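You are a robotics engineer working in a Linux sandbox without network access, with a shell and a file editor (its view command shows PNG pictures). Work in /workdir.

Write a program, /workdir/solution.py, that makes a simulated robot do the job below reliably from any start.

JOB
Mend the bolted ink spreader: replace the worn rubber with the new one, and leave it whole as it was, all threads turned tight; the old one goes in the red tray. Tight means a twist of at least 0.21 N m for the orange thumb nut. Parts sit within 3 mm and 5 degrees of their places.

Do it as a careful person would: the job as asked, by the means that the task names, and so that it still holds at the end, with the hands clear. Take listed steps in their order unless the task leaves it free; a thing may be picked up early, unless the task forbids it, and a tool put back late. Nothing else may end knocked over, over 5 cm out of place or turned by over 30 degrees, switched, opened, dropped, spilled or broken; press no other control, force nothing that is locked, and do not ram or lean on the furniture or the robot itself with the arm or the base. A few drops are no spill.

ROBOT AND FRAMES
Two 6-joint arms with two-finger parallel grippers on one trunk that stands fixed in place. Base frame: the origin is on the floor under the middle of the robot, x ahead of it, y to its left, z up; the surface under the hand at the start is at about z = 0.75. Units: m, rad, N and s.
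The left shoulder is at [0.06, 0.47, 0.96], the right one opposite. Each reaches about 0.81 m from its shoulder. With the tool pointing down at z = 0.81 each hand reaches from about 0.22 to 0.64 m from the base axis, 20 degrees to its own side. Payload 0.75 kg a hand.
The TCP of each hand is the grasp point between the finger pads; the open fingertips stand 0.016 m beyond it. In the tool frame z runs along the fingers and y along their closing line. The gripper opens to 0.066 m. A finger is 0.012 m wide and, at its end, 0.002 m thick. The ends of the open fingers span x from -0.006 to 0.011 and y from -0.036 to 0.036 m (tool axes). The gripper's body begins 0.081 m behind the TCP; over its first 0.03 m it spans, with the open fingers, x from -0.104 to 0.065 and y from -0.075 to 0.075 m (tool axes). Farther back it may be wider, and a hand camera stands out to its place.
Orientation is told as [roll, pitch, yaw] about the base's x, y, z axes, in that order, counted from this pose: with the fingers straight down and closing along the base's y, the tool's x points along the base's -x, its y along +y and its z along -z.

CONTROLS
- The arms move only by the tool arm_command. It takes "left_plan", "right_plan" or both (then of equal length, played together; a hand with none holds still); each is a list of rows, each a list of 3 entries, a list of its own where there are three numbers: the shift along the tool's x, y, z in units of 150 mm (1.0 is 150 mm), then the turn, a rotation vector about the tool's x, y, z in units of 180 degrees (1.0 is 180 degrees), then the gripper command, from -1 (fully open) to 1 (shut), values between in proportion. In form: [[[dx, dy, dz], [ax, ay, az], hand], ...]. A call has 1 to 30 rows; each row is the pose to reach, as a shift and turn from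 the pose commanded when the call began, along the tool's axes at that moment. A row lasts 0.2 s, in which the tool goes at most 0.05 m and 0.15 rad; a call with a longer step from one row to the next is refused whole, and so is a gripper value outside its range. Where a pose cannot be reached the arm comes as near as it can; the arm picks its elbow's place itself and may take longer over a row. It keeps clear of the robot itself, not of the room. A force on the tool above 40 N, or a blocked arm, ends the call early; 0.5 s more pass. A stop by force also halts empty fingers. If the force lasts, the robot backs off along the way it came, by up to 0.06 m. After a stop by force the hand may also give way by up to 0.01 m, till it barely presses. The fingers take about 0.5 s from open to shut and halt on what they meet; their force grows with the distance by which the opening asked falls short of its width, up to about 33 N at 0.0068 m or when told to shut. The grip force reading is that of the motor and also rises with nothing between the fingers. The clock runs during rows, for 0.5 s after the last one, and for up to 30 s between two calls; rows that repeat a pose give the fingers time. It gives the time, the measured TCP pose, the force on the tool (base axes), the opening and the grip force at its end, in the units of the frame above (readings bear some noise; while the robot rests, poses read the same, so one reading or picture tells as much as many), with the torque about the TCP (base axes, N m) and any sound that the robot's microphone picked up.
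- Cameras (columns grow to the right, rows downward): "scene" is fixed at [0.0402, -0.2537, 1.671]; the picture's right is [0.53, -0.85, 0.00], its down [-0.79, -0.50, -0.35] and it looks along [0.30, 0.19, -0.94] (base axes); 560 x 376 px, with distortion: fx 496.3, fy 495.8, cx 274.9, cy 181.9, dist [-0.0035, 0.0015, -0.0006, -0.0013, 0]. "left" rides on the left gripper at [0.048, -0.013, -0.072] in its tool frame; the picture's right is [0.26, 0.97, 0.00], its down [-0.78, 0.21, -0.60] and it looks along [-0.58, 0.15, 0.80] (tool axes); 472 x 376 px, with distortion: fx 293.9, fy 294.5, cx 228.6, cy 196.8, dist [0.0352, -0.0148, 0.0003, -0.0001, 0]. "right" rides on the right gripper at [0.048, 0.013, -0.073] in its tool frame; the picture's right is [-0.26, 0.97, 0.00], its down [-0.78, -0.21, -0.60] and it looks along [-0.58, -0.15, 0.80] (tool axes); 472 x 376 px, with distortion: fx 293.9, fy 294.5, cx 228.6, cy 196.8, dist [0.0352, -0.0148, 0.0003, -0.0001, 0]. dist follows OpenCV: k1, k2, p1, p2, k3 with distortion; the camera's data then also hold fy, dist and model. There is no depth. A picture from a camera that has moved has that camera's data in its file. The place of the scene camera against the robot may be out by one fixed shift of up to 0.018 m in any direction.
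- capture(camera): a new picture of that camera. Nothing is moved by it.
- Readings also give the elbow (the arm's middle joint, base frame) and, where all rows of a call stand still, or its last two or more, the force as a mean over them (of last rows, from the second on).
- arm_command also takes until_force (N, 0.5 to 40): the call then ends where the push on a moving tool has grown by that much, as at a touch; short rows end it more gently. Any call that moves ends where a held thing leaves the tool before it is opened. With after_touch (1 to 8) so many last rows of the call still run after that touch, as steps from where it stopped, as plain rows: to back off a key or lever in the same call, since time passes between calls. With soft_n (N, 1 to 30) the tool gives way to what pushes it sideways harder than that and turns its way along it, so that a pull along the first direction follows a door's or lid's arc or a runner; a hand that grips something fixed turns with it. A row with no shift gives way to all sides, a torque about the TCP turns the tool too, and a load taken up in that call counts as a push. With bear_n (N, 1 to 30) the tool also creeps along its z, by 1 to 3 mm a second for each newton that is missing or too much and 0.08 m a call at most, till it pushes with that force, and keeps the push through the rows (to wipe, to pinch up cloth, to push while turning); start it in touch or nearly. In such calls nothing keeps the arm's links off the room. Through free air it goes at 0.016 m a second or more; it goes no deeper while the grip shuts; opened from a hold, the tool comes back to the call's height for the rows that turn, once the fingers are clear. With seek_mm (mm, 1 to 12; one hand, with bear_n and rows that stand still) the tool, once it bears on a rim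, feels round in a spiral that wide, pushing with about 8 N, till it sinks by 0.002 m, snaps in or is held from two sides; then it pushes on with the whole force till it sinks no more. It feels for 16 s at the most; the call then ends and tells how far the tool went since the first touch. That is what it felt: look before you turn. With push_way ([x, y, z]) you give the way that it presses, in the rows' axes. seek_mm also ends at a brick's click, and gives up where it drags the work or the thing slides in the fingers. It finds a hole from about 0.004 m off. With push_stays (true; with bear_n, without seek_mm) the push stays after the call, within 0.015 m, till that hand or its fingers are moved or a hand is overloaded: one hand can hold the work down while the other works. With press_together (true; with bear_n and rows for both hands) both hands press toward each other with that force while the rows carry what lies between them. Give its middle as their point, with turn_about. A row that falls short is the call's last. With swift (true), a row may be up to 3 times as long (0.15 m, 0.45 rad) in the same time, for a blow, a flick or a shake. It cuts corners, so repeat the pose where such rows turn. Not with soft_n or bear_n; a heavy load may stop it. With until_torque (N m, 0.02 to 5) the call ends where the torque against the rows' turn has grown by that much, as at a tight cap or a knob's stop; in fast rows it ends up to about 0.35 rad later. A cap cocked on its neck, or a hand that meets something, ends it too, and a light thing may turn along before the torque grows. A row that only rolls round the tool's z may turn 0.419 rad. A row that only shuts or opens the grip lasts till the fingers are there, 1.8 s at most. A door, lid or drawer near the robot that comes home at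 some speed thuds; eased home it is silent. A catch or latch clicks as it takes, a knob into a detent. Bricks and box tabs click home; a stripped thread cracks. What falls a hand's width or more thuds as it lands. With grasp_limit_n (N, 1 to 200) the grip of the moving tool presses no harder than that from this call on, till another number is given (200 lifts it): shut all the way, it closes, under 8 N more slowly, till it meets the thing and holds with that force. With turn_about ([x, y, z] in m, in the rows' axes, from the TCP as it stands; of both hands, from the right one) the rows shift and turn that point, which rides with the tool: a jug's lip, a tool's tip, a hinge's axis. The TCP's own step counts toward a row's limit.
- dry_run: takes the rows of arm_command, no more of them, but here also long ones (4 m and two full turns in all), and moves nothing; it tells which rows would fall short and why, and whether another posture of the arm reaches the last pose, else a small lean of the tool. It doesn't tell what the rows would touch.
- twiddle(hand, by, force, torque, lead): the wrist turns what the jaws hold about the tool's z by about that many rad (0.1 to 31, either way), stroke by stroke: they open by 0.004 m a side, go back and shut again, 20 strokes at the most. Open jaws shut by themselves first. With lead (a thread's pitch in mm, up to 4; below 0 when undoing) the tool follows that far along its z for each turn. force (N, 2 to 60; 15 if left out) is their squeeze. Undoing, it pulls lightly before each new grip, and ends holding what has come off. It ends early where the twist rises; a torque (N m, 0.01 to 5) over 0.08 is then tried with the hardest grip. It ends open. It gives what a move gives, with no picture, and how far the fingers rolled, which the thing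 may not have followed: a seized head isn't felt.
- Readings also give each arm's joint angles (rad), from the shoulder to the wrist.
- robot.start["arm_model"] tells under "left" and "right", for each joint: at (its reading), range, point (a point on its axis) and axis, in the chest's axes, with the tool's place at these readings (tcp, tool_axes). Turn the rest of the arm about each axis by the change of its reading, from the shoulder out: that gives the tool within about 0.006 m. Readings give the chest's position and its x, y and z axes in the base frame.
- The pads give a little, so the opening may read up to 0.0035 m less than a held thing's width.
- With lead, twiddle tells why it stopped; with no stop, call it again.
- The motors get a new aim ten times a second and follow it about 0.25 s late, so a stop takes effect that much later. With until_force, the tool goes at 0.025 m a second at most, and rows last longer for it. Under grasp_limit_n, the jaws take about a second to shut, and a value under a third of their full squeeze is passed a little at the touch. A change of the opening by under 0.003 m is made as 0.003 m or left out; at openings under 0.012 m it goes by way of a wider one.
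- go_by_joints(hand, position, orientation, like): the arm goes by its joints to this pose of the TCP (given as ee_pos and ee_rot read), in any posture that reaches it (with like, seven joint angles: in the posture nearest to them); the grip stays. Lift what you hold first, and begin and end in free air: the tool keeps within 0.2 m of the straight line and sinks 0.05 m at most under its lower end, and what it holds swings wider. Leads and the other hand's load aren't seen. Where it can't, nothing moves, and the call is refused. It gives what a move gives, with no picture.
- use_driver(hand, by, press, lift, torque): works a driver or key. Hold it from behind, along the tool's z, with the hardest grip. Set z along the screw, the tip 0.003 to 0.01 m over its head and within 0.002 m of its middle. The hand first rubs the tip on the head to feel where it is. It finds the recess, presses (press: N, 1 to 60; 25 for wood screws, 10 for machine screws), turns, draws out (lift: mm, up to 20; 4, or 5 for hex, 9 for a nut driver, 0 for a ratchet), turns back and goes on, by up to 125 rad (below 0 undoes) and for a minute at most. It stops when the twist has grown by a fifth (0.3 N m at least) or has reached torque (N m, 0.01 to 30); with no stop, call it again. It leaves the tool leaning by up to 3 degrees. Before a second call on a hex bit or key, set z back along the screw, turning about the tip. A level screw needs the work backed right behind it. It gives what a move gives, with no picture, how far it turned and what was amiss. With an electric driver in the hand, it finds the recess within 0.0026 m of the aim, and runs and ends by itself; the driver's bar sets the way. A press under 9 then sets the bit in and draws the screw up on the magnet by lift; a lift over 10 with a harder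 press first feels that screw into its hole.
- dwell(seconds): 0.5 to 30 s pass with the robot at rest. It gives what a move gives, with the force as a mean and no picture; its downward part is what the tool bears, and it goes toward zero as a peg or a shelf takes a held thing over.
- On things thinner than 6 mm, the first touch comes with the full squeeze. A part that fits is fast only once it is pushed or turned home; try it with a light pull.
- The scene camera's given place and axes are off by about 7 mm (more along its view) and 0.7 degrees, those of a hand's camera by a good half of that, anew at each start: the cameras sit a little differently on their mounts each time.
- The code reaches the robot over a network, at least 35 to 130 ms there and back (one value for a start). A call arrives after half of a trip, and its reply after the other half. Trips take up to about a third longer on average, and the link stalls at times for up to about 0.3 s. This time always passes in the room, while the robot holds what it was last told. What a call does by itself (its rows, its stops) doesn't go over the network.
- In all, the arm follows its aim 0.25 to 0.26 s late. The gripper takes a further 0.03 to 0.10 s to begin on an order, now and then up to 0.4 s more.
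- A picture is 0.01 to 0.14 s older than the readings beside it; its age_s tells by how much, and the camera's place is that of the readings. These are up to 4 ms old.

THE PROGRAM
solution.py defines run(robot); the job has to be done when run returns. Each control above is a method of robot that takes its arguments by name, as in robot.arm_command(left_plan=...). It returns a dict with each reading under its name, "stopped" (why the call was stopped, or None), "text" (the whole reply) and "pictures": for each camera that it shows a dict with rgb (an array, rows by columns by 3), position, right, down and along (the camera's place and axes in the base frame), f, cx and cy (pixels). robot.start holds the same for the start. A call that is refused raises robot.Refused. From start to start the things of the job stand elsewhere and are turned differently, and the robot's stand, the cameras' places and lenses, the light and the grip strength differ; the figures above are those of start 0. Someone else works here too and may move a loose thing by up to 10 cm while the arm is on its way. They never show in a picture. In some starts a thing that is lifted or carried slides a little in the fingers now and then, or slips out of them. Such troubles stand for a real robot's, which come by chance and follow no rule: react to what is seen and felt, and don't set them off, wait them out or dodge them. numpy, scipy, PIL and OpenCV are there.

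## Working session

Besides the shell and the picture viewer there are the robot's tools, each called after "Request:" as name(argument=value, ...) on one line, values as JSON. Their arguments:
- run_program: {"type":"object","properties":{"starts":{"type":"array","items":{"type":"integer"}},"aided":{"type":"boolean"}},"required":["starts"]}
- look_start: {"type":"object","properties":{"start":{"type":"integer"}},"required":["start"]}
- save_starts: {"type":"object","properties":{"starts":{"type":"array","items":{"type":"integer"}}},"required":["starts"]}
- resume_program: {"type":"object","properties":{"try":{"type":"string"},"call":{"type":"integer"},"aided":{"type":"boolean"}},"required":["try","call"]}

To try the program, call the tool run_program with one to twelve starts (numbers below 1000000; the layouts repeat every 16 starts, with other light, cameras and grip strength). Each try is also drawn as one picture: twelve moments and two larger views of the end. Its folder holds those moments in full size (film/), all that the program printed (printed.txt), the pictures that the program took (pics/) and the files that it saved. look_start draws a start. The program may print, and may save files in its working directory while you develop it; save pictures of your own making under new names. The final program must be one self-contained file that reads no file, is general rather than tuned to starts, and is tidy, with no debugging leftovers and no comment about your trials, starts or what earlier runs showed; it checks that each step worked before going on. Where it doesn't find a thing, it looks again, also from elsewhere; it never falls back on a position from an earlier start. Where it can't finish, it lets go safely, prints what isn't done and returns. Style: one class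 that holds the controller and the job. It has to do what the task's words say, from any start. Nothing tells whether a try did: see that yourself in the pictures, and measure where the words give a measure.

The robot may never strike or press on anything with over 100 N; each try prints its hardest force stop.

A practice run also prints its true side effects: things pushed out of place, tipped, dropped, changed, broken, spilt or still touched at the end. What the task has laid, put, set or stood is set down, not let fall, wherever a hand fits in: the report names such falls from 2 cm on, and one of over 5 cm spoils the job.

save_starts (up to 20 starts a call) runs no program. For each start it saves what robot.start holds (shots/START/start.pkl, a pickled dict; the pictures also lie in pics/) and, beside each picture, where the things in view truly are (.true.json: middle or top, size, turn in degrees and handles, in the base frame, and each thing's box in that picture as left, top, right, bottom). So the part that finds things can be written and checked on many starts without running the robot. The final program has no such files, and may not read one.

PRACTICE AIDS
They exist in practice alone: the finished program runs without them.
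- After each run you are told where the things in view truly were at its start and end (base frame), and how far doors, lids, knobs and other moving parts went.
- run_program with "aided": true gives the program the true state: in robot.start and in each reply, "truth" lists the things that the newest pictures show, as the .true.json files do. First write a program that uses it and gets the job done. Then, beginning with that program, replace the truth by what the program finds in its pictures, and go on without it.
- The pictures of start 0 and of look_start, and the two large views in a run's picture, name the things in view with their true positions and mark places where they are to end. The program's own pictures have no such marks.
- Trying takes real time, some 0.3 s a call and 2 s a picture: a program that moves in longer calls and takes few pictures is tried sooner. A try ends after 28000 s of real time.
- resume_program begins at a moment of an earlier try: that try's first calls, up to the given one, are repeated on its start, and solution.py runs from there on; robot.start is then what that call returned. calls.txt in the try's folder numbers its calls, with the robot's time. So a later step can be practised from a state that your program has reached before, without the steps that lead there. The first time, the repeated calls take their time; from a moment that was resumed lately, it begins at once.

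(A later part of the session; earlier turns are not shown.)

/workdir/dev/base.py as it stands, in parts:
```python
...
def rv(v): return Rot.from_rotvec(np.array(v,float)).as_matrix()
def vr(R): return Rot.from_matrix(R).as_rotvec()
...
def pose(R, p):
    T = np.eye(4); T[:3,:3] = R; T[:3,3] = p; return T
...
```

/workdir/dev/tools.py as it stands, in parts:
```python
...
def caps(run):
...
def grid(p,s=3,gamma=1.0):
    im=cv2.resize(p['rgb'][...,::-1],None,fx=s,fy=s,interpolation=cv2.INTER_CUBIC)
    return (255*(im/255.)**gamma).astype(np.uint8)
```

Request:
run_program(starts=[7,10,3,4], aided=true)

```text
start 7: the program ran to its end; ended at 52 s after 75 calls; force stops 0; side effects: none; picture: runs/003_start7/film.png
truly, at the start (base frame, m): new rubber middle [0.396, 0.272, 0.77], turned 68.0 degrees; clamp bar middle [0.455, 0.04, 0.789], turned -90.0 degrees; orange thumb nut middle [0.455, 0.04, 0.802], turned -90.0 degrees; worn rubber middle [0.444, 0.04, 0.779], turned -90.0 degrees; red tray top [0.436, -0.19, 0.754], turned -72.0 degrees; spares board middle [0.436, 0.278, 0.758], turned -91.0 degrees; spreader handle middle [0.486, 0.04, 0.783], turned -90.0 degrees; spreader jig middle [0.475, 0.04, 0.762], turned -90.0 degrees; red tray middle [0.436, -0.19, 0.764], turned -72.0 degrees; spreader leaflet middle [0.685, 0.01, 0.883], turned -90.0 degrees; foam offcut middle [0.685, 0.294, 0.752], its own corners [[0.608, 0.375, 0.752], [0.595, 0.232, 0.752], [0.759, 0.237, 0.752], [0.776, 0.334, 0.752]], 100% lying open; flowered cloth middle [0.693, 0.361, 0.753], its own corners [[0.585, 0.475, 0.753], [0.575, 0.272, 0.751], [0.789, 0.33, 0.756], [0.765, 0.422, 0.752]], 100% lying open; rubber band middle [0.508, -0.381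, 0.751], turned -90.0 degrees; cloth scrap middle [0.576, 0.458, 0.751], its own corners [[0.549, 0.504, 0.751], [0.554, 0.441, 0.751], [0.593, 0.414, 0.751], [0.613, 0.474, 0.751]], 100% lying open; cord offcut middle [0.561, -0.382, 0.752]
truly, at the end (base frame, m): new rubber middle [0.396, 0.272, 0.77], turned 68.0 degrees; clamp bar middle [0.455, 0.04, 0.789], turned -90.0 degrees; orange thumb nut middle [0.455, 0.04, 0.802], turned -90.0 degrees; worn rubber middle [0.444, 0.04, 0.779], turned -90.0 degrees; red tray top [0.436, -0.19, 0.754], turned -72.0 degrees; spreader handle middle [0.486, 0.04, 0.783], turned -90.0 degrees; spreader jig middle [0.475, 0.04, 0.762], turned -90.0 degrees; spreader leaflet middle [0.685, 0.01, 0.883], turned -90.0 degrees; spares board middle [0.436, 0.278, 0.758], turned -91.0 degrees; red tray middle [0.436, -0.19, 0.764], turned -72.0 degrees; rubber band middle [0.508, -0.381, 0.751], turned -90.0 degrees; rubber band middle [0.53, -0.455, 0.754], turned -90.0 degrees; cardboard sheet middle [0.425, -0.54, 0.752], turned -90.0 degrees; masking tape wad middle [0.482, -0.515, 0.758], turned -115.0 degrees; rubber band middle [0.532, -0.451, 0.752], turned -90.0 degrees; cord offcut middle [0.561, -0.382, 0.752]
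w 0.0661 0.0 None
step 0 -1 t=29.6 p [0.4557, 0.0408, 0.8622] r [0.001, 0.0, 0.0] F [-6.5, 7.9, -0.2] M [-0.07, -0.05, 0.03] w 0.0661 0.1 None
step 1 1 t=30.5 p [0.4561, 0.043, 0.8561] r [0.007, 0.005, 0.0] F [5.1, -5.7, 0.1] M [0.1, 0.02, 0.01] w 0.0661 0.1 None
step 1 1 t=31.3 p [0.455, 0.045, 0.8497] r [0.014, 0.012, 0.0] F [6.8, -7.3, -0.3] M [0.04, 0.06, 0.0] w 0.0661 0.2 None
step 1 1 t=32.2 p [0.4545, 0.0481, 0.8458] r [0.019, 0.017, 0.0] F [7.5, -8.9, -0.3] M [0.09, 0.06, -0.02] w 0.0661 0.0 None
step 1 -1 t=33.1 p [0.4559, 0.0473, 0.851] r [0.014, 0.013, 0.0] F [-1.9, 1.9, -1.3] M [-0.06, -0.09, 0.0] w 0.0661 0.0 None
step 1 -1 t=33.9 p [0.4581, 0.0446, 0.8613] r [0.002, 0.0, 0.002] F [-5.4, 6.2, 0.3] M [-0.07, -0.08, 0.02] w 0.0661 0.0 None
step 1 -1 t=34.8 p [0.4588, 0.0427, 0.8615] r [0.002, 0.0, 0.002] F [-6.4, 7.6, -0.9] M [-0.03, -0.05, 0.0] w 0.0661 0.0 None
step 1 -1 t=35.6 p [0.4587, 0.0408, 0.8624] r [0.0, 0.0, 0.002] F [-7.0, 6.8, -1.3] M [-0.02, -0.07, 0.0] w 0.0661 0.0 None
step 2 1 t=36.5 p [0.4593, 0.04, 0.8615] r [-0.002, -0.002, 0.002] F [2.7, -2.6, 1.6] M [0.08, 0.03, 0.01] w 0.0661 0.1 None
step 2 1 t=37.3 p [0.4584, 0.0408, 0.8566] r [0.002, 0.002, 0.002] F [3.4, -3.4, 1.0] M [0.06, 0.04, -0.01] w 0.0661 0.1 None
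step 2 1 t=38.2 p [0.4582, 0.041, 0.8521] r [0.004, 0.004, 0.002] F [3.8, -3.5, 0.7] M [0.09, 0.02, 0.01] w 0.0661 0.1 None
step 2 -1 t=39.0 p [0.4577, 0.0415, 0.8523] r [0.006, 0.005, 0.002] F [1.2, 0.2, -0.7] M [-0.01, -0.02, -0.02] w 0.0661 0.0 None
step 2 -1 t=39.9 p [0.4569, 0.0421, 0.8524] r [0.009, 0.009, 0.002] F [-4.5, 4.4, -2.1] M [-0.05, -0.08, -0.01] w 0.0661 0.1 None
step 2 -1 t=40.8 p [0.4581, 0.0411, 0.8588] r [0.003, 0.004, 0.002] F [-1.6, 1.7, -0.5] M [-0.06, -0.05, 0.0] w 0.0661 0.0 None
step 2 -1 t=41.6 p [0.4578, 0.0411, 0.8608] r [0.003, 0.004, 0.002] F [-5.1, 6.0, -0.2] M [-0.05, -0.04, -0.01] w 0.0661 0.1 None
w t=44.2 p [0.4687, 0.0415, 0.8735] r [0.011, 0.009, 0.002] F [-0.9, 1.3, 0.0] M [0.12, 0.05, -0.02] w 0.0661 0.1 None
w t=46.2 p [0.472, 0.0382, 0.8927] r [-0.023, -0.021, 0.002] F [-3.5, 3.3, 2.1] M [-0.04, -0.1, -0.01] w 0.05 0.0 None
w t=47.9 p [0.4699, 0.0399, 0.8919] r [-0.014, -0.01, 0.002] F [-8.3, 9.1, 2.0] M [-0.05, -0.05, -0.02] w 0.0349 0.0 None
w t=49.8 p [0.4704, 0.0398, 0.8816] r [-0.009, -0.007, 0.002] F [1.1, -1.1, 1.2] M [0.03, 0.11, -0.02] w 0.02 0.0 None
w t=51.6 p [0.4705, 0.04, 0.8918] r [-0.012, -0.012, 0.002] F [-3.2, 4.1, 2.0] M [0.04, 0.06, 0.01] w 0.0079 0.1 None

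start 10: the program ran to its end; ended at 50 s after 75 calls; force stops 0; side effects: none; picture: runs/003_start10/film.png
truly, at the start (base frame, m): new rubber middle [0.483, 0.18, 0.771], turned 169.0 degrees; clamp bar middle [0.455, -0.16, 0.789], turned -90.0 degrees; orange thumb nut middle [0.455, -0.16, 0.802], turned -90.0 degrees; worn rubber middle [0.444, -0.16, 0.779], turned -90.0 degrees; red tray top [0.435, -0.389, 0.754], turned -89.0 degrees; spares board middle [0.457, 0.102, 0.758], turned -91.0 degrees; spreader handle middle [0.486, -0.16, 0.783], turned -90.0 degrees; spreader jig middle [0.475, -0.16, 0.762], turned -90.0 degrees; red tray middle [0.435, -0.389, 0.764], turned -89.0 degrees; spreader leaflet middle [0.685, -0.19, 0.883], turned -90.0 degrees; cloth scrap middle [0.576, 0.258, 0.751], its own corners [[0.549, 0.304, 0.751], [0.554, 0.241, 0.751], [0.593, 0.214, 0.751], [0.613, 0.274, 0.751]], 100% lying open; foam offcut middle [0.685, 0.094, 0.752], its own corners [[0.608, 0.175, 0.752], [0.595, 0.032, 0.752], [0.759, 0.037, 0.752], [0.776, 0.134, 0.752]], 100% lying open; flowered cloth middle [0.693, 0.161, 0.753], its own corners [[0.585, 0.275, 0.753], [0.575, 0.072, 0.751], [0.789, 0.13, 0.756], [0.765, 0.222, 0.752]], 100% lying open
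truly, at the end (base frame, m): new rubber middle [0.483, 0.18, 0.771], turned 169.0 degrees; clamp bar middle [0.455, -0.16, 0.789], turned -90.0 degrees; orange thumb nut middle [0.455, -0.16, 0.802], turned -90.0 degrees; worn rubber middle [0.444, -0.16, 0.779], turned -90.0 degrees; spreader handle middle [0.486, -0.16, 0.783], turned -90.0 degrees; spreader jig middle [0.475, -0.16, 0.762], turned -90.0 degrees; spreader leaflet middle [0.685, -0.19, 0.883], turned -90.0 degrees; red tray middle [0.435, -0.389, 0.764], turned -89.0 degrees; spares board middle [0.457, 0.102, 0.758], turned -91.0 degrees; cloth scrap middle [0.576, 0.258, 0.751], its own corners [[0.549, 0.304, 0.751], [0.554, 0.241, 0.751], [0.593, 0.214, 0.751], [0.613, 0.274, 0.751]], 100% lying open; foam offcut middle [0.685, 0.094, 0.752], its own corners [[0.608, 0.175, 0.752], [0.595, 0.032, 0.752], [0.759, 0.037, 0.752], [0.776, 0.134, 0.752]], 100% lying open; flowered cloth middle [0.693, 0.161, 0.753], its own corners [[0.585, 0.275, 0.753], [0.575, 0.072, 0.751], [0.789, 0.13, 0.756], [0.765, 0.222, 0.752]], 100% lying open; plastic sleeve middle [0.903, -0.148, 0.83], its own corners [[0.88, -0.023, 0.83], [0.881, -0.273, 0.83], [0.925, -0.273, 0.83], [0.924, -0.023, 0.83]], 100% lying open; sleeve block middle [0.917, -0.172, 0.753], turned 1.0 degrees; sleeve block middle [0.918, -0.126, 0.753], turned -2.0 degrees
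8, 0.8663] r [0.005, -0.005, 0.004] F [-3.7, -3.3, 0.5] M [0.05, -0.03, -0.02] w 0.0659 0.0 None
step 1 1 t=29.6 p [0.4565, -0.1583, 0.868] r [0.007, -0.009, 0.003] F [-3.7, -3.0, 0.0] M [0.07, -0.05, 0.01] w 0.0659 0.0 None
step 1 1 t=30.4 p [0.4577, -0.1569, 0.8684] r [0.007, -0.01, 0.002] F [-4.1, -3.7, -0.4] M [0.08, -0.08, -0.02] w 0.0659 0.0 None
step 1 1 t=31.2 p [0.4571, -0.1553, 0.8684] r [0.007, -0.01, 0.002] F [-2.4, -3.1, 0.7] M [0.1, -0.02, 0.01] w 0.0659 0.1 None
step 1 -1 t=32.0 p [0.4572, -0.1552, 0.8686] r [0.007, -0.01, 0.002] F [-3.1, -2.7, -0.6] M [0.05, 0.0, 0.01] w 0.0659 0.2 None
step 1 -1 t=33.0 p [0.4572, -0.1552, 0.8686] r [0.007, -0.01, 0.003] F [0.1, 1.1, 0.7] M [-0.02, 0.06, -0.04] w 0.0659 0.0 None
step 1 -1 t=33.8 p [0.4572, -0.1569, 0.8668] r [0.005, -0.007, 0.004] F [3.1, 3.2, 1.3] M [-0.08, 0.06, -0.02] w 0.0659 0.0 None
step 1 -1 t=34.6 p [0.4568, -0.1592, 0.8646] r [0.004, -0.004, 0.003] F [3.4, 2.8, 0.1] M [-0.04, 0.1, -0.03] w 0.0659 0.1 None
step 2 1 t=35.4 p [0.4565, -0.1595, 0.8633] r [0.004, -0.005, 0.003] F [3.5, 2.3, -0.1] M [-0.03, 0.12, -0.02] w 0.0659 0.1 None
step 2 1 t=36.2 p [0.4574, -0.1596, 0.8633] r [0.006, -0.009, 0.004] F [2.2, 2.1, 0.7] M [-0.06, 0.09, 0.0] w 0.0659 0.1 None
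step 2 1 t=37.0 p [0.4578, -0.1593, 0.8632] r [0.007, -0.01, 0.003] F [0.1, 1.0, 1.4] M [-0.02, 0.1, -0.01] w 0.0659 0.0 None
step 2 -1 t=37.8 p [0.4578, -0.1594, 0.8631] r [0.007, -0.01, 0.003] F [0.6, 0.6, 0.4] M [0.03, 0.0, -0.04] w 0.0659 0.0 None
step 2 -1 t=38.6 p [0.4575, -0.1595, 0.8631] r [0.007, -0.009, 0.003] F [2.0, 1.4, -0.6] M [0.06, -0.06, -0.01] w 0.0659 0.1 None
step 2 -1 t=39.4 p [0.4566, -0.1604, 0.8631] r [0.003, -0.005, 0.004] F [0.5, 0.2, -1.1] M [0.08, -0.05, -0.01] w 0.0659 0.1 None
step 2 -1 t=40.2 p [0.4561, -0.1609, 0.8632] r [0.0, -0.002, 0.003] F [0.6, 1.3, -0.7] M [0.11, -0.07, 0.01] w 0.0659 0.0 None
w t=42.8 p [0.5056, -0.1614, 0.9278] r [0.004, -0.007, -0.004] F [-6.1, -4.6, -1.0] M [0.07, -0.06, 0.01] w 0.0659 0.1 None
w t=44.5 p [0.5065, -0.1607, 0.9277] r [0.007, -0.011, -0.004] F [-0.3, -1.1, -0.1] M [-0.09, 0.11, 0.0] w 0.05 0.0 None
w t=46.3 p [0.5059, -0.1611, 0.9276] r [0.004, -0.005, -0.003] F [-1.0, -0.7, 0.3] M [-0.08, 0.07, 0.0] w 0.0352 0.1 None
w t=48.1 p [0.5061, -0.1609, 0.9275] r [0.004, -0.005, -0.003] F [-2.2, -1.3, 0.5] M [-0.03, 0.04, 0.0] w 0.02 0.1 None
w t=49.9 p [0.5063, -0.1607, 0.9275] r [0.005, -0.007, -0.004] F [-1.2, -0.8, 0.0] M [-0.04, 0.08, -0.01] w 0.0081 0.2 None

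start 3: the program ran to its end; ended at 53 s after 75 calls; force stops 0; side effects: none; picture: runs/003_start3/film.png
truly, at the start (base frame, m): new rubber middle [0.293, 0.338, 0.769], turned -47.0 degrees; clamp bar middle [0.355, 0.04, 0.789], turned -90.0 degrees; orange thumb nut middle [0.355, 0.04, 0.802], turned -90.0 degrees; worn rubber middle [0.344, 0.04, 0.779], turned -90.0 degrees; red tray top [0.35, -0.154, 0.754], turned -82.0 degrees; red tray middle [0.35, -0.154, 0.764], turned -82.0 degrees; spreader handle middle [0.386, 0.04, 0.783], turned -90.0 degrees; spreader jig middle [0.375, 0.04, 0.762], turned -90.0 degrees; spares board middle [0.366, 0.281, 0.758], turned -91.0 degrees; spreader leaflet middle [0.585, 0.01, 0.883], turned -90.0 degrees; flowered cloth middle [0.593, 0.362, 0.753], its own corners [[0.485, 0.475, 0.753], [0.475, 0.272, 0.751], [0.689, 0.33, 0.756], [0.665, 0.422, 0.752]], 100% lying open; cloth scrap middle [0.476, 0.458, 0.751], its own corners [[0.449, 0.504, 0.751], [0.454, 0.441, 0.751], [0.493, 0.414, 0.751], [0.513, 0.474, 0.751]], 100% lying open; foam offcut middle [0.585, 0.294, 0.752], its own corners [[0.508, 0.375, 0.752], [0.495, 0.232, 0.752], [0.659, 0.237, 0.752], [0.676, 0.334, 0.752]], 100% lying open; rubber band middle [0.409, -0.381, 0.751], turned -90.0 degrees; cord offcut middle [0.461, -0.382, 0.752]; pigment jar middle [0.514, -0.426, 0.784], turned -90.0 degrees
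truly, at the end (base frame, m): new rubber middle [0.293, 0.338, 0.769], turned -47.0 degrees; clamp bar middle [0.355, 0.04, 0.789], turned -90.0 degrees; orange thumb nut middle [0.355, 0.04, 0.802], turned -90.0 degrees; worn rubber middle [0.344, 0.04, 0.779], turned -90.0 degrees; red tray top [0.35, -0.154, 0.754], turned -82.0 degrees; spreader handle middle [0.386, 0.04, 0.783], turned -90.0 degrees; spreader jig middle [0.375, 0.04, 0.762], turned -90.0 degrees; spreader leaflet middle [0.585, 0.01, 0.883], turned -90.0 degrees; red tray middle [0.35, -0.154, 0.764], turned -82.0 degrees; rubber band middle [0.409, -0.381, 0.751], turned -90.0 degrees; jar lid middle [0.514, -0.426, 0.813], turned -90.0 degrees; cord offcut middle [0.461, -0.382, 0.752]; rubber band middle [0.43, -0.455, 0.754], turned -90.0 degrees; rubber band middle [0.439, -0.45, 0.755], turned -90.0 degrees; rubber band middle [0.432, -0.451, 0.752], turned -90.0 degrees; spares board middle [0.366, 0.281, 0.758], turned -91.0 degrees
.8627] r [-0.009, -0.003, -0.005] F [-2.9, 4.4, -0.6] M [-0.02, -0.07, 0.04] w 0.0661 0.1 None
step 1 1 t=31.4 p [0.3568, 0.0401, 0.8627] r [-0.009, -0.003, -0.005] F [0.0, 1.0, 1.1] M [0.03, 0.01, -0.02] w 0.0661 0.0 None
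step 1 1 t=32.3 p [0.3566, 0.041, 0.8609] r [-0.007, -0.003, -0.005] F [2.1, -2.6, 1.1] M [0.08, 0.01, 0.01] w 0.0661 0.1 None
step 1 1 t=33.2 p [0.3566, 0.0435, 0.8583] r [-0.002, 0.0, -0.005] F [3.4, -4.6, -0.5] M [0.06, 0.06, -0.01] w 0.0661 0.0 None
step 1 -1 t=34.0 p [0.3565, 0.0435, 0.8583] r [-0.002, 0.0, -0.005] F [-0.9, 0.9, -0.3] M [0.01, -0.05, -0.03] w 0.0661 0.0 None
step 1 -1 t=34.9 p [0.3568, 0.043, 0.8591] r [-0.004, 0.0, -0.005] F [-2.6, 2.9, -1.2] M [-0.05, -0.09, 0.03] w 0.0661 0.2 None
step 1 -1 t=35.8 p [0.3573, 0.0413, 0.8618] r [-0.007, -0.003, -0.004] F [-3.2, 4.4, -0.7] M [-0.09, -0.09, 0.0] w 0.0661 0.1 None
step 1 -1 t=36.6 p [0.3582, 0.0392, 0.8645] r [-0.011, -0.005, -0.003] F [-4.1, 4.4, -0.2] M [-0.07, -0.08, 0.01] w 0.0661 0.0 None
step 2 1 t=37.5 p [0.3581, 0.0391, 0.864] r [-0.009, -0.005, -0.003] F [-2.7, 4.0, 0.1] M [0.06, 0.06, -0.03] w 0.0661 0.1 None
step 2 1 t=38.4 p [0.3581, 0.0387, 0.8607] r [-0.007, -0.004, -0.004] F [-2.9, 4.6, 0.4] M [0.09, 0.06, -0.06] w 0.0661 0.1 None
step 2 1 t=39.2 p [0.3589, 0.0373, 0.8605] r [-0.014, -0.007, -0.003] F [-0.3, 0.6, 2.0] M [0.06, 0.04, -0.05] w 0.0661 0.1 None
step 2 -1 t=40.1 p [0.3588, 0.0373, 0.8604] r [-0.014, -0.007, -0.003] F [0.3, 0.3, -0.2] M [-0.02, -0.04, 0.0] w 0.0661 0.1 None
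step 2 -1 t=40.9 p [0.3584, 0.0382, 0.8604] r [-0.009, -0.003, -0.004] F [-3.1, 3.5, 0.7] M [-0.08, -0.1, 0.01] w 0.0661 0.2 None
step 2 -1 t=41.8 p [0.3576, 0.0387, 0.8605] r [-0.005, -0.002, -0.003] F [-2.1, 2.9, -0.8] M [-0.07, -0.04, -0.01] w 0.0661 0.0 None
step 2 -1 t=42.7 p [0.3575, 0.0391, 0.8613] r [-0.004, 0.0, -0.005] F [-1.9, 3.1, -0.1] M [-0.05, -0.04, -0.01] w 0.0661 0.1 None
w t=45.5 p [0.4044, 0.0384, 0.925] r [-0.005, -0.003, 0.002] F [-3.0, 3.5, 0.5] M [-0.05, -0.01, 0.0] w 0.0661 0.0 None
w t=47.4 p [0.4044, 0.0384, 0.9245] r [-0.004, -0.002, 0.002] F [-5.1, 5.5, -2.2] M [-0.09, -0.02, 0.04] w 0.0499 0.1 None
w t=49.3 p [0.4045, 0.0384, 0.925] r [0.0, 0.0, 0.002] F [-3.0, 4.3, -1.9] M [-0.06, 0.03, 0.0] w 0.0351 0.1 None
w t=51.2 p [0.4048, 0.0379, 0.924] r [-0.004, -0.001, 0.002] F [-4.1, 4.5, -1.2] M [-0.1, -0.01, 0.0] w 0.02 0.1 None
w t=53.0 p [0.4046, 0.0381, 0.924] r [-0.002, 0.0, 0.002] F [-1.7, 3.4, 0.4] M [-0.08, -0.03, -0.02] w 0.0081 0.0 None

start 4: the program ran to its end; ended at 55 s after 75 calls; force stops 0; side effects: none; picture: runs/003_start4/film.png
truly, at the start (base frame, m): new rubber middle [0.337, 0.268, 0.769], turned -141.0 degrees; clamp bar middle [0.405, -0.01, 0.789], turned -90.0 degrees; orange thumb nut middle [0.405, -0.01, 0.802], turned -90.0 degrees; worn rubber middle [0.394, -0.01, 0.779], turned -90.0 degrees; red tray top [0.369, -0.204, 0.754], turned -87.0 degrees; spreader handle middle [0.436, -0.01, 0.783], turned -90.0 degrees; red tray middle [0.369, -0.204, 0.764], turned -87.0 degrees; spreader jig middle [0.425, -0.01, 0.762], turned -90.0 degrees; spreader leaflet middle [0.615, -0.044, 0.883], turned -88.0 degrees; spares board middle [0.38, 0.27, 0.758], turned -87.0 degrees
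truly, at the end (base frame, m): new rubber middle [0.337, 0.268, 0.769], turned -141.0 degrees; clamp bar middle [0.405, -0.01, 0.789], turned -90.0 degrees; orange thumb nut middle [0.405, -0.01, 0.802], turned -90.0 degrees; worn rubber middle [0.394, -0.01, 0.779], turned -90.0 degrees; red tray top [0.369, -0.204, 0.754], turned -87.0 degrees; spreader handle middle [0.436, -0.01, 0.783], turned -90.0 degrees; spreader jig middle [0.425, -0.01, 0.762], turned -90.0 degrees; spreader leaflet middle [0.615, -0.044, 0.883], turned -88.0 degrees; red tray middle [0.369, -0.204, 0.764], turned -87.0 degrees; spares board middle [0.38, 0.27, 0.758], turned -87.0 degrees; foam offcut middle [0.635, 0.244, 0.752], its own corners [[0.558, 0.325, 0.752], [0.545, 0.182, 0.752], [0.709, 0.187, 0.752], [0.726, 0.284, 0.752]], 100% lying open; flowered cloth middle [0.643, 0.311, 0.753], its own corners [[0.535, 0.425, 0.753], [0.525, 0.222, 0.751], [0.739, 0.28, 0.756], [0.715, 0.372, 0.752]], 100% lying open
1 t=31.0 p [0.4047, -0.0085, 0.8642] r [0.005, -0.003, 0.004] F [-5.3, -7.1, -0.3] M [0.04, -0.09, 0.01] w 0.066 0.1 None
step 1 1 t=31.9 p [0.4055, -0.0077, 0.8639] r [0.005, -0.003, 0.004] F [-5.5, -6.7, -0.7] M [0.05, -0.07, 0.0] w 0.066 0.1 None
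step 1 1 t=32.8 p [0.406, -0.0065, 0.8646] r [0.005, -0.003, 0.004] F [-5.3, -6.9, 0.0] M [0.04, -0.12, 0.02] w 0.066 0.0 None
step 1 1 t=33.9 p [0.4066, -0.0046, 0.8648] r [0.005, 0.0, 0.002] F [-5.6, -7.2, -1.2] M [0.06, -0.08, 0.04] w 0.066 0.1 None
step 1 -1 t=34.8 p [0.4064, -0.0049, 0.8635] r [0.005, 0.002, 0.002] F [3.5, 3.9, 1.4] M [-0.1, 0.04, 0.0] w 0.066 0.0 None
step 1 -1 t=35.7 p [0.4054, -0.0061, 0.8603] r [0.0, 0.005, 0.002] F [3.5, 5.9, 0.0] M [-0.1, 0.05, 0.0] w 0.066 0.0 None
step 1 -1 t=36.6 p [0.404, -0.0081, 0.8549] r [-0.007, 0.009, 0.002] F [5.2, 7.5, 0.1] M [-0.12, 0.04, -0.01] w 0.066 0.1 None
step 1 -1 t=37.6 p [0.4035, -0.0109, 0.8502] r [-0.014, 0.016, 0.002] F [6.2, 8.8, 0.2] M [-0.13, 0.01, -0.02] w 0.066 0.0 None
step 2 1 t=38.5 p [0.404, -0.0105, 0.8504] r [-0.01, 0.012, 0.002] F [4.3, 5.8, -0.3] M [-0.11, 0.02, 0.02] w 0.066 0.1 None
step 2 1 t=39.4 p [0.4042, -0.0108, 0.849] r [-0.009, 0.012, 0.003] F [6.5, 7.4, -0.1] M [-0.1, 0.04, 0.01] w 0.066 0.2 None
step 2 1 t=40.4 p [0.4046, -0.0109, 0.8485] r [-0.009, 0.012, 0.002] F [5.3, 7.6, 0.7] M [-0.1, 0.07, -0.02] w 0.066 0.0 None
step 2 -1 t=41.3 p [0.4046, -0.0109, 0.8486] r [-0.009, 0.012, 0.002] F [4.9, 5.5, -2.0] M [0.01, -0.06, 0.04] w 0.066 0.0 None
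step 2 -1 t=42.2 p [0.4043, -0.0114, 0.8488] r [-0.011, 0.014, 0.002] F [2.0, 2.7, -1.9] M [0.06, -0.1, 0.02] w 0.066 0.2 None
step 2 -1 t=43.1 p [0.4034, -0.0122, 0.849] r [-0.016, 0.017, 0.002] F [-0.5, -0.3, -1.6] M [0.07, -0.1, -0.01] w 0.066 0.0 None
step 2 -1 t=44.1 p [0.4034, -0.0128, 0.85] r [-0.018, 0.017, 0.002] F [-1.0, -1.5, -2.5] M [0.09, -0.09, 0.02] w 0.066 0.0 None
w t=47.1 p [0.4325, -0.0106, 0.9058] r [0.016, -0.007, -0.007] F [-1.4, -0.9, 0.6] M [0.07, -0.06, -0.01] w 0.066 0.1 None
w t=49.0 p [0.4324, -0.0109, 0.9054] r [0.014, -0.007, -0.002] F [-1.0, -1.6, 0.4] M [0.06, -0.02, -0.05] w 0.05 0.0 None
w t=50.9 p [0.4329, -0.0109, 0.9058] r [0.014, -0.009, -0.002] F [-2.3, -1.0, -0.5] M [0.0, 0.02, 0.01] w 0.035 0.1 None
w t=52.8 p [0.4322, -0.0105, 0.9053] r [0.016, -0.005, -0.002] F [-2.0, -2.0, 0.1] M [0.07, -0.08, -0.01] w 0.02 0.0 None
w t=54.8 p [0.4322, -0.0116, 0.891] r [-0.002, 0.005, -0.002] F [1.8, 1.4, -1.4] M [-0.1, 0.06, -0.02] w 0.008 0.1 None
```

```bash
cd /workdir && cat > dev/kin.py <<'EOF'
from tools import *
class Kin:
    def __init__(s,start,h):
        m=start['arm_model'][h]; k=[i for i in range(7) if np.linalg.norm(m['axis'][i])>.5]; s.k=k
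        s.at=np.array(m['at'])[k]; s.ax=np.array(m['axis'])[k]; s.ax/=np.linalg.norm(s.ax,axis=1)[:,None]
        A=np.array(start['chest axes']).T; c=np.array(start['chest position'])
        s.pt=np.array(m['point'])[k]@A.T+c; s.ax=s.ax@A.T
        s.T0=pose(Rot.from_matrix(A@np.array(m['tool_axes']).T).as_matrix(),A@m['tcp']+c)
    def fk(s,q,jac=False):
        T=np.eye(4); ax=[];pt=[]
        for a,p,d in zip(s.ax,s.pt,q-s.at):
            ax.append(T[:3,:3]@a); pt.append(T[:3,:3]@p+T[:3,3])
            R=rv(a*d); T=T@pose(R,p-R@p)
        T=T@s.T0
        if not jac: return T
        ax=np.array(ax); return T,np.vstack([np.cross(ax,T[:3,3]-np.array(pt)).T,ax.T])
    def ik(s,T,q):
        q=q.copy()
        for i in range(30):
            F,J=s.fk(q,True); e=np.r_[T[:3,3]-F[:3,3],vr(T[:3,:3]@F[:3,:3].T)]
            d=np.linalg.solve(J.T@J+1e-6*np.eye(6),J.T@e); q+=d*min(1,.3/max(1e-9,abs(d).max()))
            if abs(d).max()<1e-7:break
        return q
EOF
cat > dev/t2.py <<'EOF'
from kin import *
for st,h in ((3,'left'),(10,'right')):
    start=pickle.load(open(f'/workdir/shots/{st}/start.pkl','rb')); K=Kin(start,h)
    log=pickle.load(open(f'/workdir/runs/003_start{st}/log.pkl','rb'))
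    C=K.T0.copy(); first=True
    for name,res,k in log:
        if name!='move': continue
        if first: first=False; continue
        C=C@pose(rv(k['dr']),k['dp'])
        q=np.array(res[h+'_joint angles'])[K.k]; F=K.fk(q)
        qc=K.ik(C,q)
        print(np.round(k['dp']*1000,0),np.round((F[:3,3]-res[h+'_ee_pos'])*1000,1),np.round((C[:3,3]-res[h+'_ee_pos'])*1000,1),'q',np.round(q,3),'qc-q',np.round((qc-q)*1000,0))
        if np.allclose(k['dp'],0): break
EOF
cd dev; python3 t2.py | cut -c1-170
```

```text
[  18. -245.  162.] [-0.3 -0.6 -0.1] [ 0.2 -2.4  0.6] q [ 0.969  0.684  1.213 -0.005  1.246  0.972] qc-q [ -0.   5. -12.   4.   6.  -3.]
[ 0. -3. -1.] [-0.5 -0.2  0.3] [-1.1 -2.8  0. ] q [ 0.969  0.689  1.197 -0.003  1.257  0.974] qc-q [ 1.  5. -9.  8.  1. -8.]
[ 1. -0.  1.] [-0.7 -0.  -0.4] [-1.9 -2.2 -0.4] q [0.969 0.695 1.189 0.002 1.264 0.166] qc-q [ 2. -1.  2.  6. -8. -6.]
[ 1. -0.  0.] [-0.1 -0.2 -0.2] [-3.  -1.   0.8] q [ 0.97   0.695  1.194 -0.002  1.251  0.166] qc-q [ 3. -6.  8.  8. -4. -2.]
[ 2.  0. -1.] [ 0.3 -0.1 -0.1] [-2.1 -0.5  3.5] q [ 0.97   0.695  1.199  0.002  1.251 -0.597] qc-q [  2. -12.  10.   6.  -3.  -6.]
[ 1.  1. -3.] [0.2 0.  0.1] [-2.1 -0.4  6.4] q [ 0.97   0.695  1.199 -0.003  1.251 -0.6  ] qc-q [  1. -18.  10.   9.  -1.  -9.]
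[ 0. -0. -3.] [ 0.2  0.  -0.1] [-0.3 -1.1  9.2] q [0.97  0.693 1.203 0.003 1.255 0.958] qc-q [ -1. -24.  10.   8.  -7.   0.]
[-2. -1. -3.] [-0.1 -0.  -0.1] [ 0.3 -1.4 12. ] q [0.969 0.693 1.203 0.003 1.251 0.97 ] qc-q [ -1. -27.   7.   5.  -4.  -1.]
[-1. -0. -3.] [0.2 0.1 0.3] [ 0.5 -2.3 14.2] q [ 0.969  0.691  1.203 -0.002  1.253  1.766] qc-q [ -1. -30.   7.   7.  -6.   3.]
[ 1. -1. -2.] [ 0.1 -0.3 -0.1] [ 0.1 -1.6 12.4] q [0.969 0.684 1.203 0.002 1.246 1.77 ] qc-q [ -1. -27.   5.   7.  -0.   0.]
[-0.  1.  2.] [-0.4  0.1  0. ] [ 0.1 -2.6  9.6] q [0.969 0.682 1.203 0.    1.258 2.536] qc-q [ -1. -20.   4.   8.  -8.   2.]
[ 1. -0.  3.] [-0.2  0.1  0. ] [-0.5 -2.5  6.8] q [0.969 0.682 1.203 0.    1.251 2.539] qc-q [  0. -15.   4.   9.  -8.   2.]
[-0.  1.  3.] [-0.5  0.  -0.2] [-1.2 -1.9  3.8] q [0.969 0.682 1.203 0.002 1.25  0.976] qc-q [-0. -9.  3.  9. -7. -7.]
[1. 1. 3.] [-0.1 -0.5  0.3] [-1.5 -1.9  0.7] q [0.969 0.682 1.201 0.002 1.253 0.965] qc-q [ 1. -3.  4.  8. -7. -2.]
[2. 0. 0.] [ 0.2 -0.2  0.3] [-2.7 -1.3  0.7] q [0.97  0.682 1.201 0.002 1.253 0.965] qc-q [  3.  -7.  12.   8. -10.   2.]
[2. 0. 0.] [-0.3 -0.5  0.7] [-3.7 -0.1  1.1] q [0.974 0.682 1.201 0.002 1.251 0.967] qc-q [  2. -11.  20.   8. -12.   3.]
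[2. 0. 0.] [-0.4 -0.6  0.4] [-2.7 -2.   6.2] q [0.977 0.682 1.22  0.002 1.239 0.97 ] qc-q [  2. -15.   8.   8.  -3.   3.]
[-2.  0.  0.] [-0.3 -0.6  0.2] [-0.5 -2.1  6.6] q [0.977 0.682 1.222 0.002 1.237 0.97 ] qc-q [ -1. -11.  -1.   8.   2.  -0.]
[-2.  0.  0.] [-0.6 -0.6  0. ] [ 0.7 -2.4  6.4] q [0.976 0.682 1.222 0.002 1.237 0.967] qc-q [-3. -7. -9.  8.  6. -0.]
[-2.  0.  0.] [ 0.4 -0.1  0.6] [ 0.6 -2.9  5.3] q [0.97  0.682 1.216 0.002 1.241 0.963] qc-q [ -0.  -3. -11.   8.   5.   0.]
[-2.  0.  0.] [-0.  -0.1 -0.2] [ 0.3 -1.1  1.1] q [0.969 0.682 1.204 0.002 1.246 0.962] qc-q [-2.  1. -6.  8.  3. -2.]
[0. 2. 0.] [0.3 0.2 0.1] [-1.  -0.1  1. ] q [0.965 0.682 1.203 0.002 1.248 0.958] qc-q [-1. -5.  6.  8. -4.  0.]
[0. 2. 0.] [-0.1  0.1 -0.1] [-0.8  1.   2.8] q [0.965 0.682 1.21  0.002 1.243 0.958] qc-q [ -3. -11.  10.   8.  -4.  -2.]
[0. 2. 0.] [ 0.3 -0.2  0.2] [-0.8  0.5  5.4] q [0.962 0.682 1.218 0.002 1.239 0.955] qc-q [ -2. -17.  13.   8.  -4.  -2.]
[ 0. -2.  0.] [ 0.4 -0.2  0.2] [-0.7 -1.5  5.4] q [0.962 0.682 1.218 0.002 1.239 0.955] qc-q [  0. -11.   2.   8.   0.   1.]
[ 0. -2.  0.] [0.2 0.1 0. ] [-1.  -3.   4.6] q [0.962 0.682 1.216 0.002 1.241 0.955] qc-q [ 2. -5. -7.  8.  3.  3.]
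[ 0. -2.  0.] [ 0.1  0.4 -0.4] [-1.5 -3.3  2. ] q [0.963 0.682 1.208 0.002 1.246 0.958] qc-q [  4.   1. -10.   8.   3.   2.]
[ 0. -2.  0.] [ 0.1 -0.6  0.4] [-2.4 -3.2 -0.7] q [0.965 0.684 1.192 0.002 1.253 0.96 ] qc-q [ 4.  5. -5.  8.  2.  3.]
[0. 0. 2.] [ 0.1 -0.3 -0.1] [-2.3 -3.1 -2.2] q [0.965 0.686 1.192 0.002 1.253 0.96 ] qc-q [ 4.  6. -3.  8. -3.  3.]
[0. 0. 2.] [ 0.   0.1 -0.5] [-2.3 -2.7 -0.9] q [0.965 0.693 1.192 0.002 1.25  0.96 ] qc-q [ 4.  1. -0.  8. -5.  2.]
[0. 0. 2.] [ 0.   0.4 -0.3] [-3.1 -1.4 -2.7] q [0.965 0.693 1.192 0.002 1.243 0.96 ] qc-q [ 4.  4.  2.  8. -3.  2.]
[ 0.  0. -2.] [ 0.3  0.1 -0.2] [-3.  -1.3 -0.6] q [0.965 0.693 1.192 0.002 1.241 0.96 ] qc-q [ 4.  1. -0.  8.  4.  2.]
[ 0.  0. -2.] [-0.2  0.2 -0.2] [-2.6 -2.2  1.4] q [0.965 0.693 1.192 0.003 1.248 0.96 ] qc-q [ 4. -1. -3.  7.  2.  3.]
[ 0.  0. -2.] [ 0.   0.5 -0.3] [-1.8 -2.7  3.3] q [0.965 0.693 1.192 0.003 1.253 0.96 ] qc-q [ 4. -4. -5.  7.  2.  3.]
[ 0.  0. -2.] [ 0.   0.2 -0.2] [-1.7 -3.1  4.5] q [0.965 0.693 1.189 0.003 1.258 0.96 ] qc-q [ 4. -6. -5.  7.  2.  3.]
[-47.   1. -59.] [-0.3 -0.   0. ] [-0.8 -0.9 -0. ] q [0.897 0.766 0.84  0.002 1.531 0.897] qc-q [-0. -1.  2.  6. -4.  1.]
[0. 0. 0.] [-0.1 -0.4 -0.6] [-1.  -0.7 -0.5] q [0.897 0.77  0.833 0.002 1.534 0.897] qc-q [-0. -5.  9.  6. -7.  1.]
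[-114.   80.  183.] [-0.3  0.1 -0.4] [ 3.3  1.  -1. ] q [0.667 0.616 1.33  0.002 1.208 0.663] qc-q [ -2.   5.  -6.  -2. -10.   1.]
[-3.  2.  1.] [-0.3  0.4  0.2] [ 2.9  0.1 -1.4] q [0.667 0.621 1.321 0.002 1.197 0.663] qc-q [ -3.   4.  -2.  -5. -11.   3.]
[ 0. -1.  0.] [ 0.5 -0.1 -0.1] [ 1.1 -0.6 -1.7] q [ 0.665  0.623  1.319 -0.003  1.192  1.463] qc-q [-2.  2.  3.  0. -6.  5.]
[ 1. -2.  0.] [ 0.2 -0.3 -0.1] [-1.3 -1.7 -2. ] q [ 0.665  0.623  1.319 -0.003  1.19   1.464] qc-q [-2. -1.  8.  4. -1.  4.]
[ 1. -3.  0.] [ 0.2 -0.2  0.1] [-0.3 -2.1 -1. ] q [0.665 0.623 1.323 0.005 1.199 2.231] qc-q [-3. -3.  9.  0. -4.  5.]
[-0.  1. -1.] [ 0.4 -0.4  0.2] [ 0.3 -1.9  0.1] q [0.663 0.623 1.323 0.005 1.199 2.232] qc-q [-1. -5.  9. -3. -7.  7.]
[ 0.  1. -1.] [-0.  -0.6 -0.1] [ 0.1 -0.9  2.3] q [0.663 0.623 1.328 0.    1.194 0.674] qc-q [-0. -7.  4. -1. -2. -4.]
[ 0.  1. -2.] [ 0.1 -0.5 -0.1] [0.4 0.4 4.5] q [0.663 0.623 1.328 0.    1.196 0.667] qc-q [  2. -10.   2.  -1.  -1.  -7.]
[-0.  1. -2.] [ 0.1 -0.1 -0.5] [1.3 1.8 5.8] q [ 0.665  0.623  1.326 -0.002  1.201 -0.138] qc-q [  1. -13.   1.   1.  -7.  -4.]
[-2.  0. -1.] [-0.1 -0.5 -0.6] [1.2 2.1 6.7] q [ 0.665  0.623  1.325 -0.002  1.197 -0.14 ] qc-q [  1. -14.  -0.   4.  -5.  -0.]
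[-0.  0. -1.] [ 0.5 -0.3  0.6] [1.  2.1 7.2] q [ 0.665  0.621  1.323 -0.002  1.197 -0.895] qc-q [  1. -14.   1.   6.  -4. -11.]
[ 0.  0. -0.] [0.1 0.2 0.5] [1.5 1.2 7.6] q [ 0.665  0.621  1.323  0.007  1.197 -0.916] qc-q [  0. -16.   2.  -1.  -5.  -1.]
[ 1. -0. -0.] [-0.3 -0.2 -0.2] [0.4 0.4 7.9] q [0.665 0.621 1.325 0.002 1.19  0.661] qc-q [  1. -17.   1.  -3.   1.   2.]
[ 1. -1. -0.] [-0.2 -0.1 -0.4] [0.5 0.5 8. ] q [0.665 0.621 1.325 0.002 1.197 0.661] qc-q [  2. -17.   0.  -5.   3.   6.]
[2. 0. 0.] [ 0.2 -0.4  0.4] [-0.7  1.   9.1] q [0.665 0.62  1.328 0.    1.197 0.661] qc-q [  4. -21.   6.  -3.  -1.   9.]
[2. 0. 0.] [ 0.1 -0.3 -0.2] [-0.3  1.2  9.5] q [0.668 0.618 1.335 0.    1.197 0.665] qc-q [  4. -24.   9.  -3.  -5.   7.]
[2. 0. 0.] [ 0.3 -0.7  0.1] [ 0.3  1.4 10.1] q [0.67  0.611 1.349 0.    1.19  0.667] qc-q [  4. -22.   4.  -3.  -2.   8.]
[-2.  0.  0.] [ 0.4 -0.6 -0. ] [ 2.4  1.5 10. ] q [0.67  0.611 1.349 0.    1.19  0.667] qc-q [  2. -17.  -5.  -3.   2.   5.]
[-2.  0.  0.] [ 0.2 -0.6 -0.4] [3.7 1.2 8.8] q [0.67  0.611 1.346 0.    1.192 0.667] qc-q [ -1. -12. -12.  -3.   4.   3.]
[-2.  0.  0.] [ 0.3 -0.3  0.1] [3.2 0.6 5.3] q [0.668 0.609 1.335 0.    1.197 0.665] qc-q [ -1.  -5. -10.  -3.   3.   2.]
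[-2.  0.  0.] [ 0.2 -0.2  0.4] [ 2.3 -0.8  1.7] q [0.667 0.609 1.321 0.    1.203 0.663] qc-q [-3.  1. -6. -2.  2.  2.]
[0. 2. 0.] [-0.2  0.1 -0.4] [ 0.9  0.7 -0. ] q [0.667 0.611 1.314 0.    1.206 0.663] qc-q [ 0.  3. -6. -3.  2.  5.]
[0. 2. 0.] [-0.3 -0.4 -0. ] [-0.3  1.3 -0.4] q [0.667 0.614 1.306 0.    1.21  0.663] qc-q [ 4.  4. -6. -3.  1.  8.]
[0. 2. 0.] [0.5 0.1 0.7] [ 0.3  1.7 -0.4] q [0.67  0.616 1.3   0.    1.211 0.667] qc-q [ 4.  6. -7. -3.  4.  7.]
[ 0. -2.  0.] [ 0.2 -0.2 -0.3] [ 0.2 -0.4 -0.6] q [0.67  0.618 1.299 0.    1.213 0.667] qc-q [ 1.  0.  1. -3. -2.  4.]
[ 0. -2.  0.] [ 0.2 -0.2 -0.3] [ 0.2 -2.4 -0.6] q [0.67  0.618 1.299 0.    1.213 0.667] qc-q [-3. -4.  9. -3. -5.  1.]
[ 0. -2.  0.] [-0.4 -0.3 -0.4] [ 0.2 -2.7  1.2] q [0.668 0.618 1.306 0.    1.21  0.663] qc-q [-4. -8.  9. -2. -5.  2.]
[ 0. -2.  0.] [-0.4 -0.2 -0.5] [ 0.6 -2.4  3.3] q [0.665 0.618 1.314 0.    1.206 0.661] qc-q [ -4. -13.   9.  -2.  -5.   1.]
[0. 0. 2.] [-0.2  0.  -0.3] [ 0.9 -2.1  2.6] q [0.665 0.618 1.318 0.    1.201 0.66 ] qc-q [ -4. -10.   7.  -2.  -5.   2.]
[0. 0. 2.] [ 0.  -0.3 -0.6] [ 0.1 -2.   0.6] q [0.663 0.618 1.319 0.    1.196 0.66 ] qc-q [-2. -7.  9. -2. -5.  2.]
[0. 0. 2.] [ 0.3 -0.1 -0.5] [-0.3 -2.3 -1.3] q [0.663 0.618 1.319 0.    1.192 0.66 ] qc-q [-2. -5. 11. -2. -6.  2.]
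[ 0.  0. -2.] [ 0.3  0.  -0.4] [-0.3 -2.2  0.8] q [0.663 0.618 1.319 0.    1.192 0.658] qc-q [-2. -7.  9. -2. -1.  4.]
[ 0.  0. -2.] [ 0.2 -0.1 -0.4] [-0.1 -2.1  2.8] q [0.663 0.618 1.319 0.    1.194 0.66 ] qc-q [ -2. -10.   6.  -2.   2.   2.]
[ 0.  0. -2.] [0.5 0.3 0.6] [ 0.8 -1.2  4.8] q [0.663 0.616 1.319 0.    1.199 0.658] qc-q [ -2. -11.   4.  -2.   2.   4.]
[ 0.  0. -2.] [0.2 0.2 0.5] [ 1.3 -0.7  6.7] q [0.663 0.616 1.319 0.    1.204 0.658] qc-q [ -2. -13.   1.  -2.   2.   3.]
[-49.   1. -57.] [ 0.   0.  -0.1] [0.6 0.5 0.7] q [0.606 0.712 0.932 0.    1.491 0.609] qc-q [ 0. -1. -2. -0. -2. -0.]
[0. 0. 0.] [-0.1 -0.1 -0.4] [ 0.2  0.2 -0.6] q [0.606 0.714 0.925 0.    1.497 0.607] qc-q [ 0. -3.  5. -0. -8.  2.]
```

```bash
cd /workdir/dev && python3 -c "
from tools import *
rows=[]
for st in (3,10):
    C=[p for p in caps(f'003_start{st}') if p['tag']=='open']
    rows.append(np.hstack([grid(C[i],1.3,.55) for i in (0,2,4)]))
cv2.imwrite('../v/a.png',np.vstack(rows))
im=cv2.imread('/workdir/runs/003_start10/film.png'); print(im.shape)
"; ls ../runs/003_start10/film
```

```text
(1000, 1280, 3)
00_0s.png
01_7s.png
02_13s.png
03_13s.png
04_18s.png
05_24s.png
06_30s.png
07_35s.png
08_40s.png
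09_40s.png
10_46s.png
11_50s.png
```

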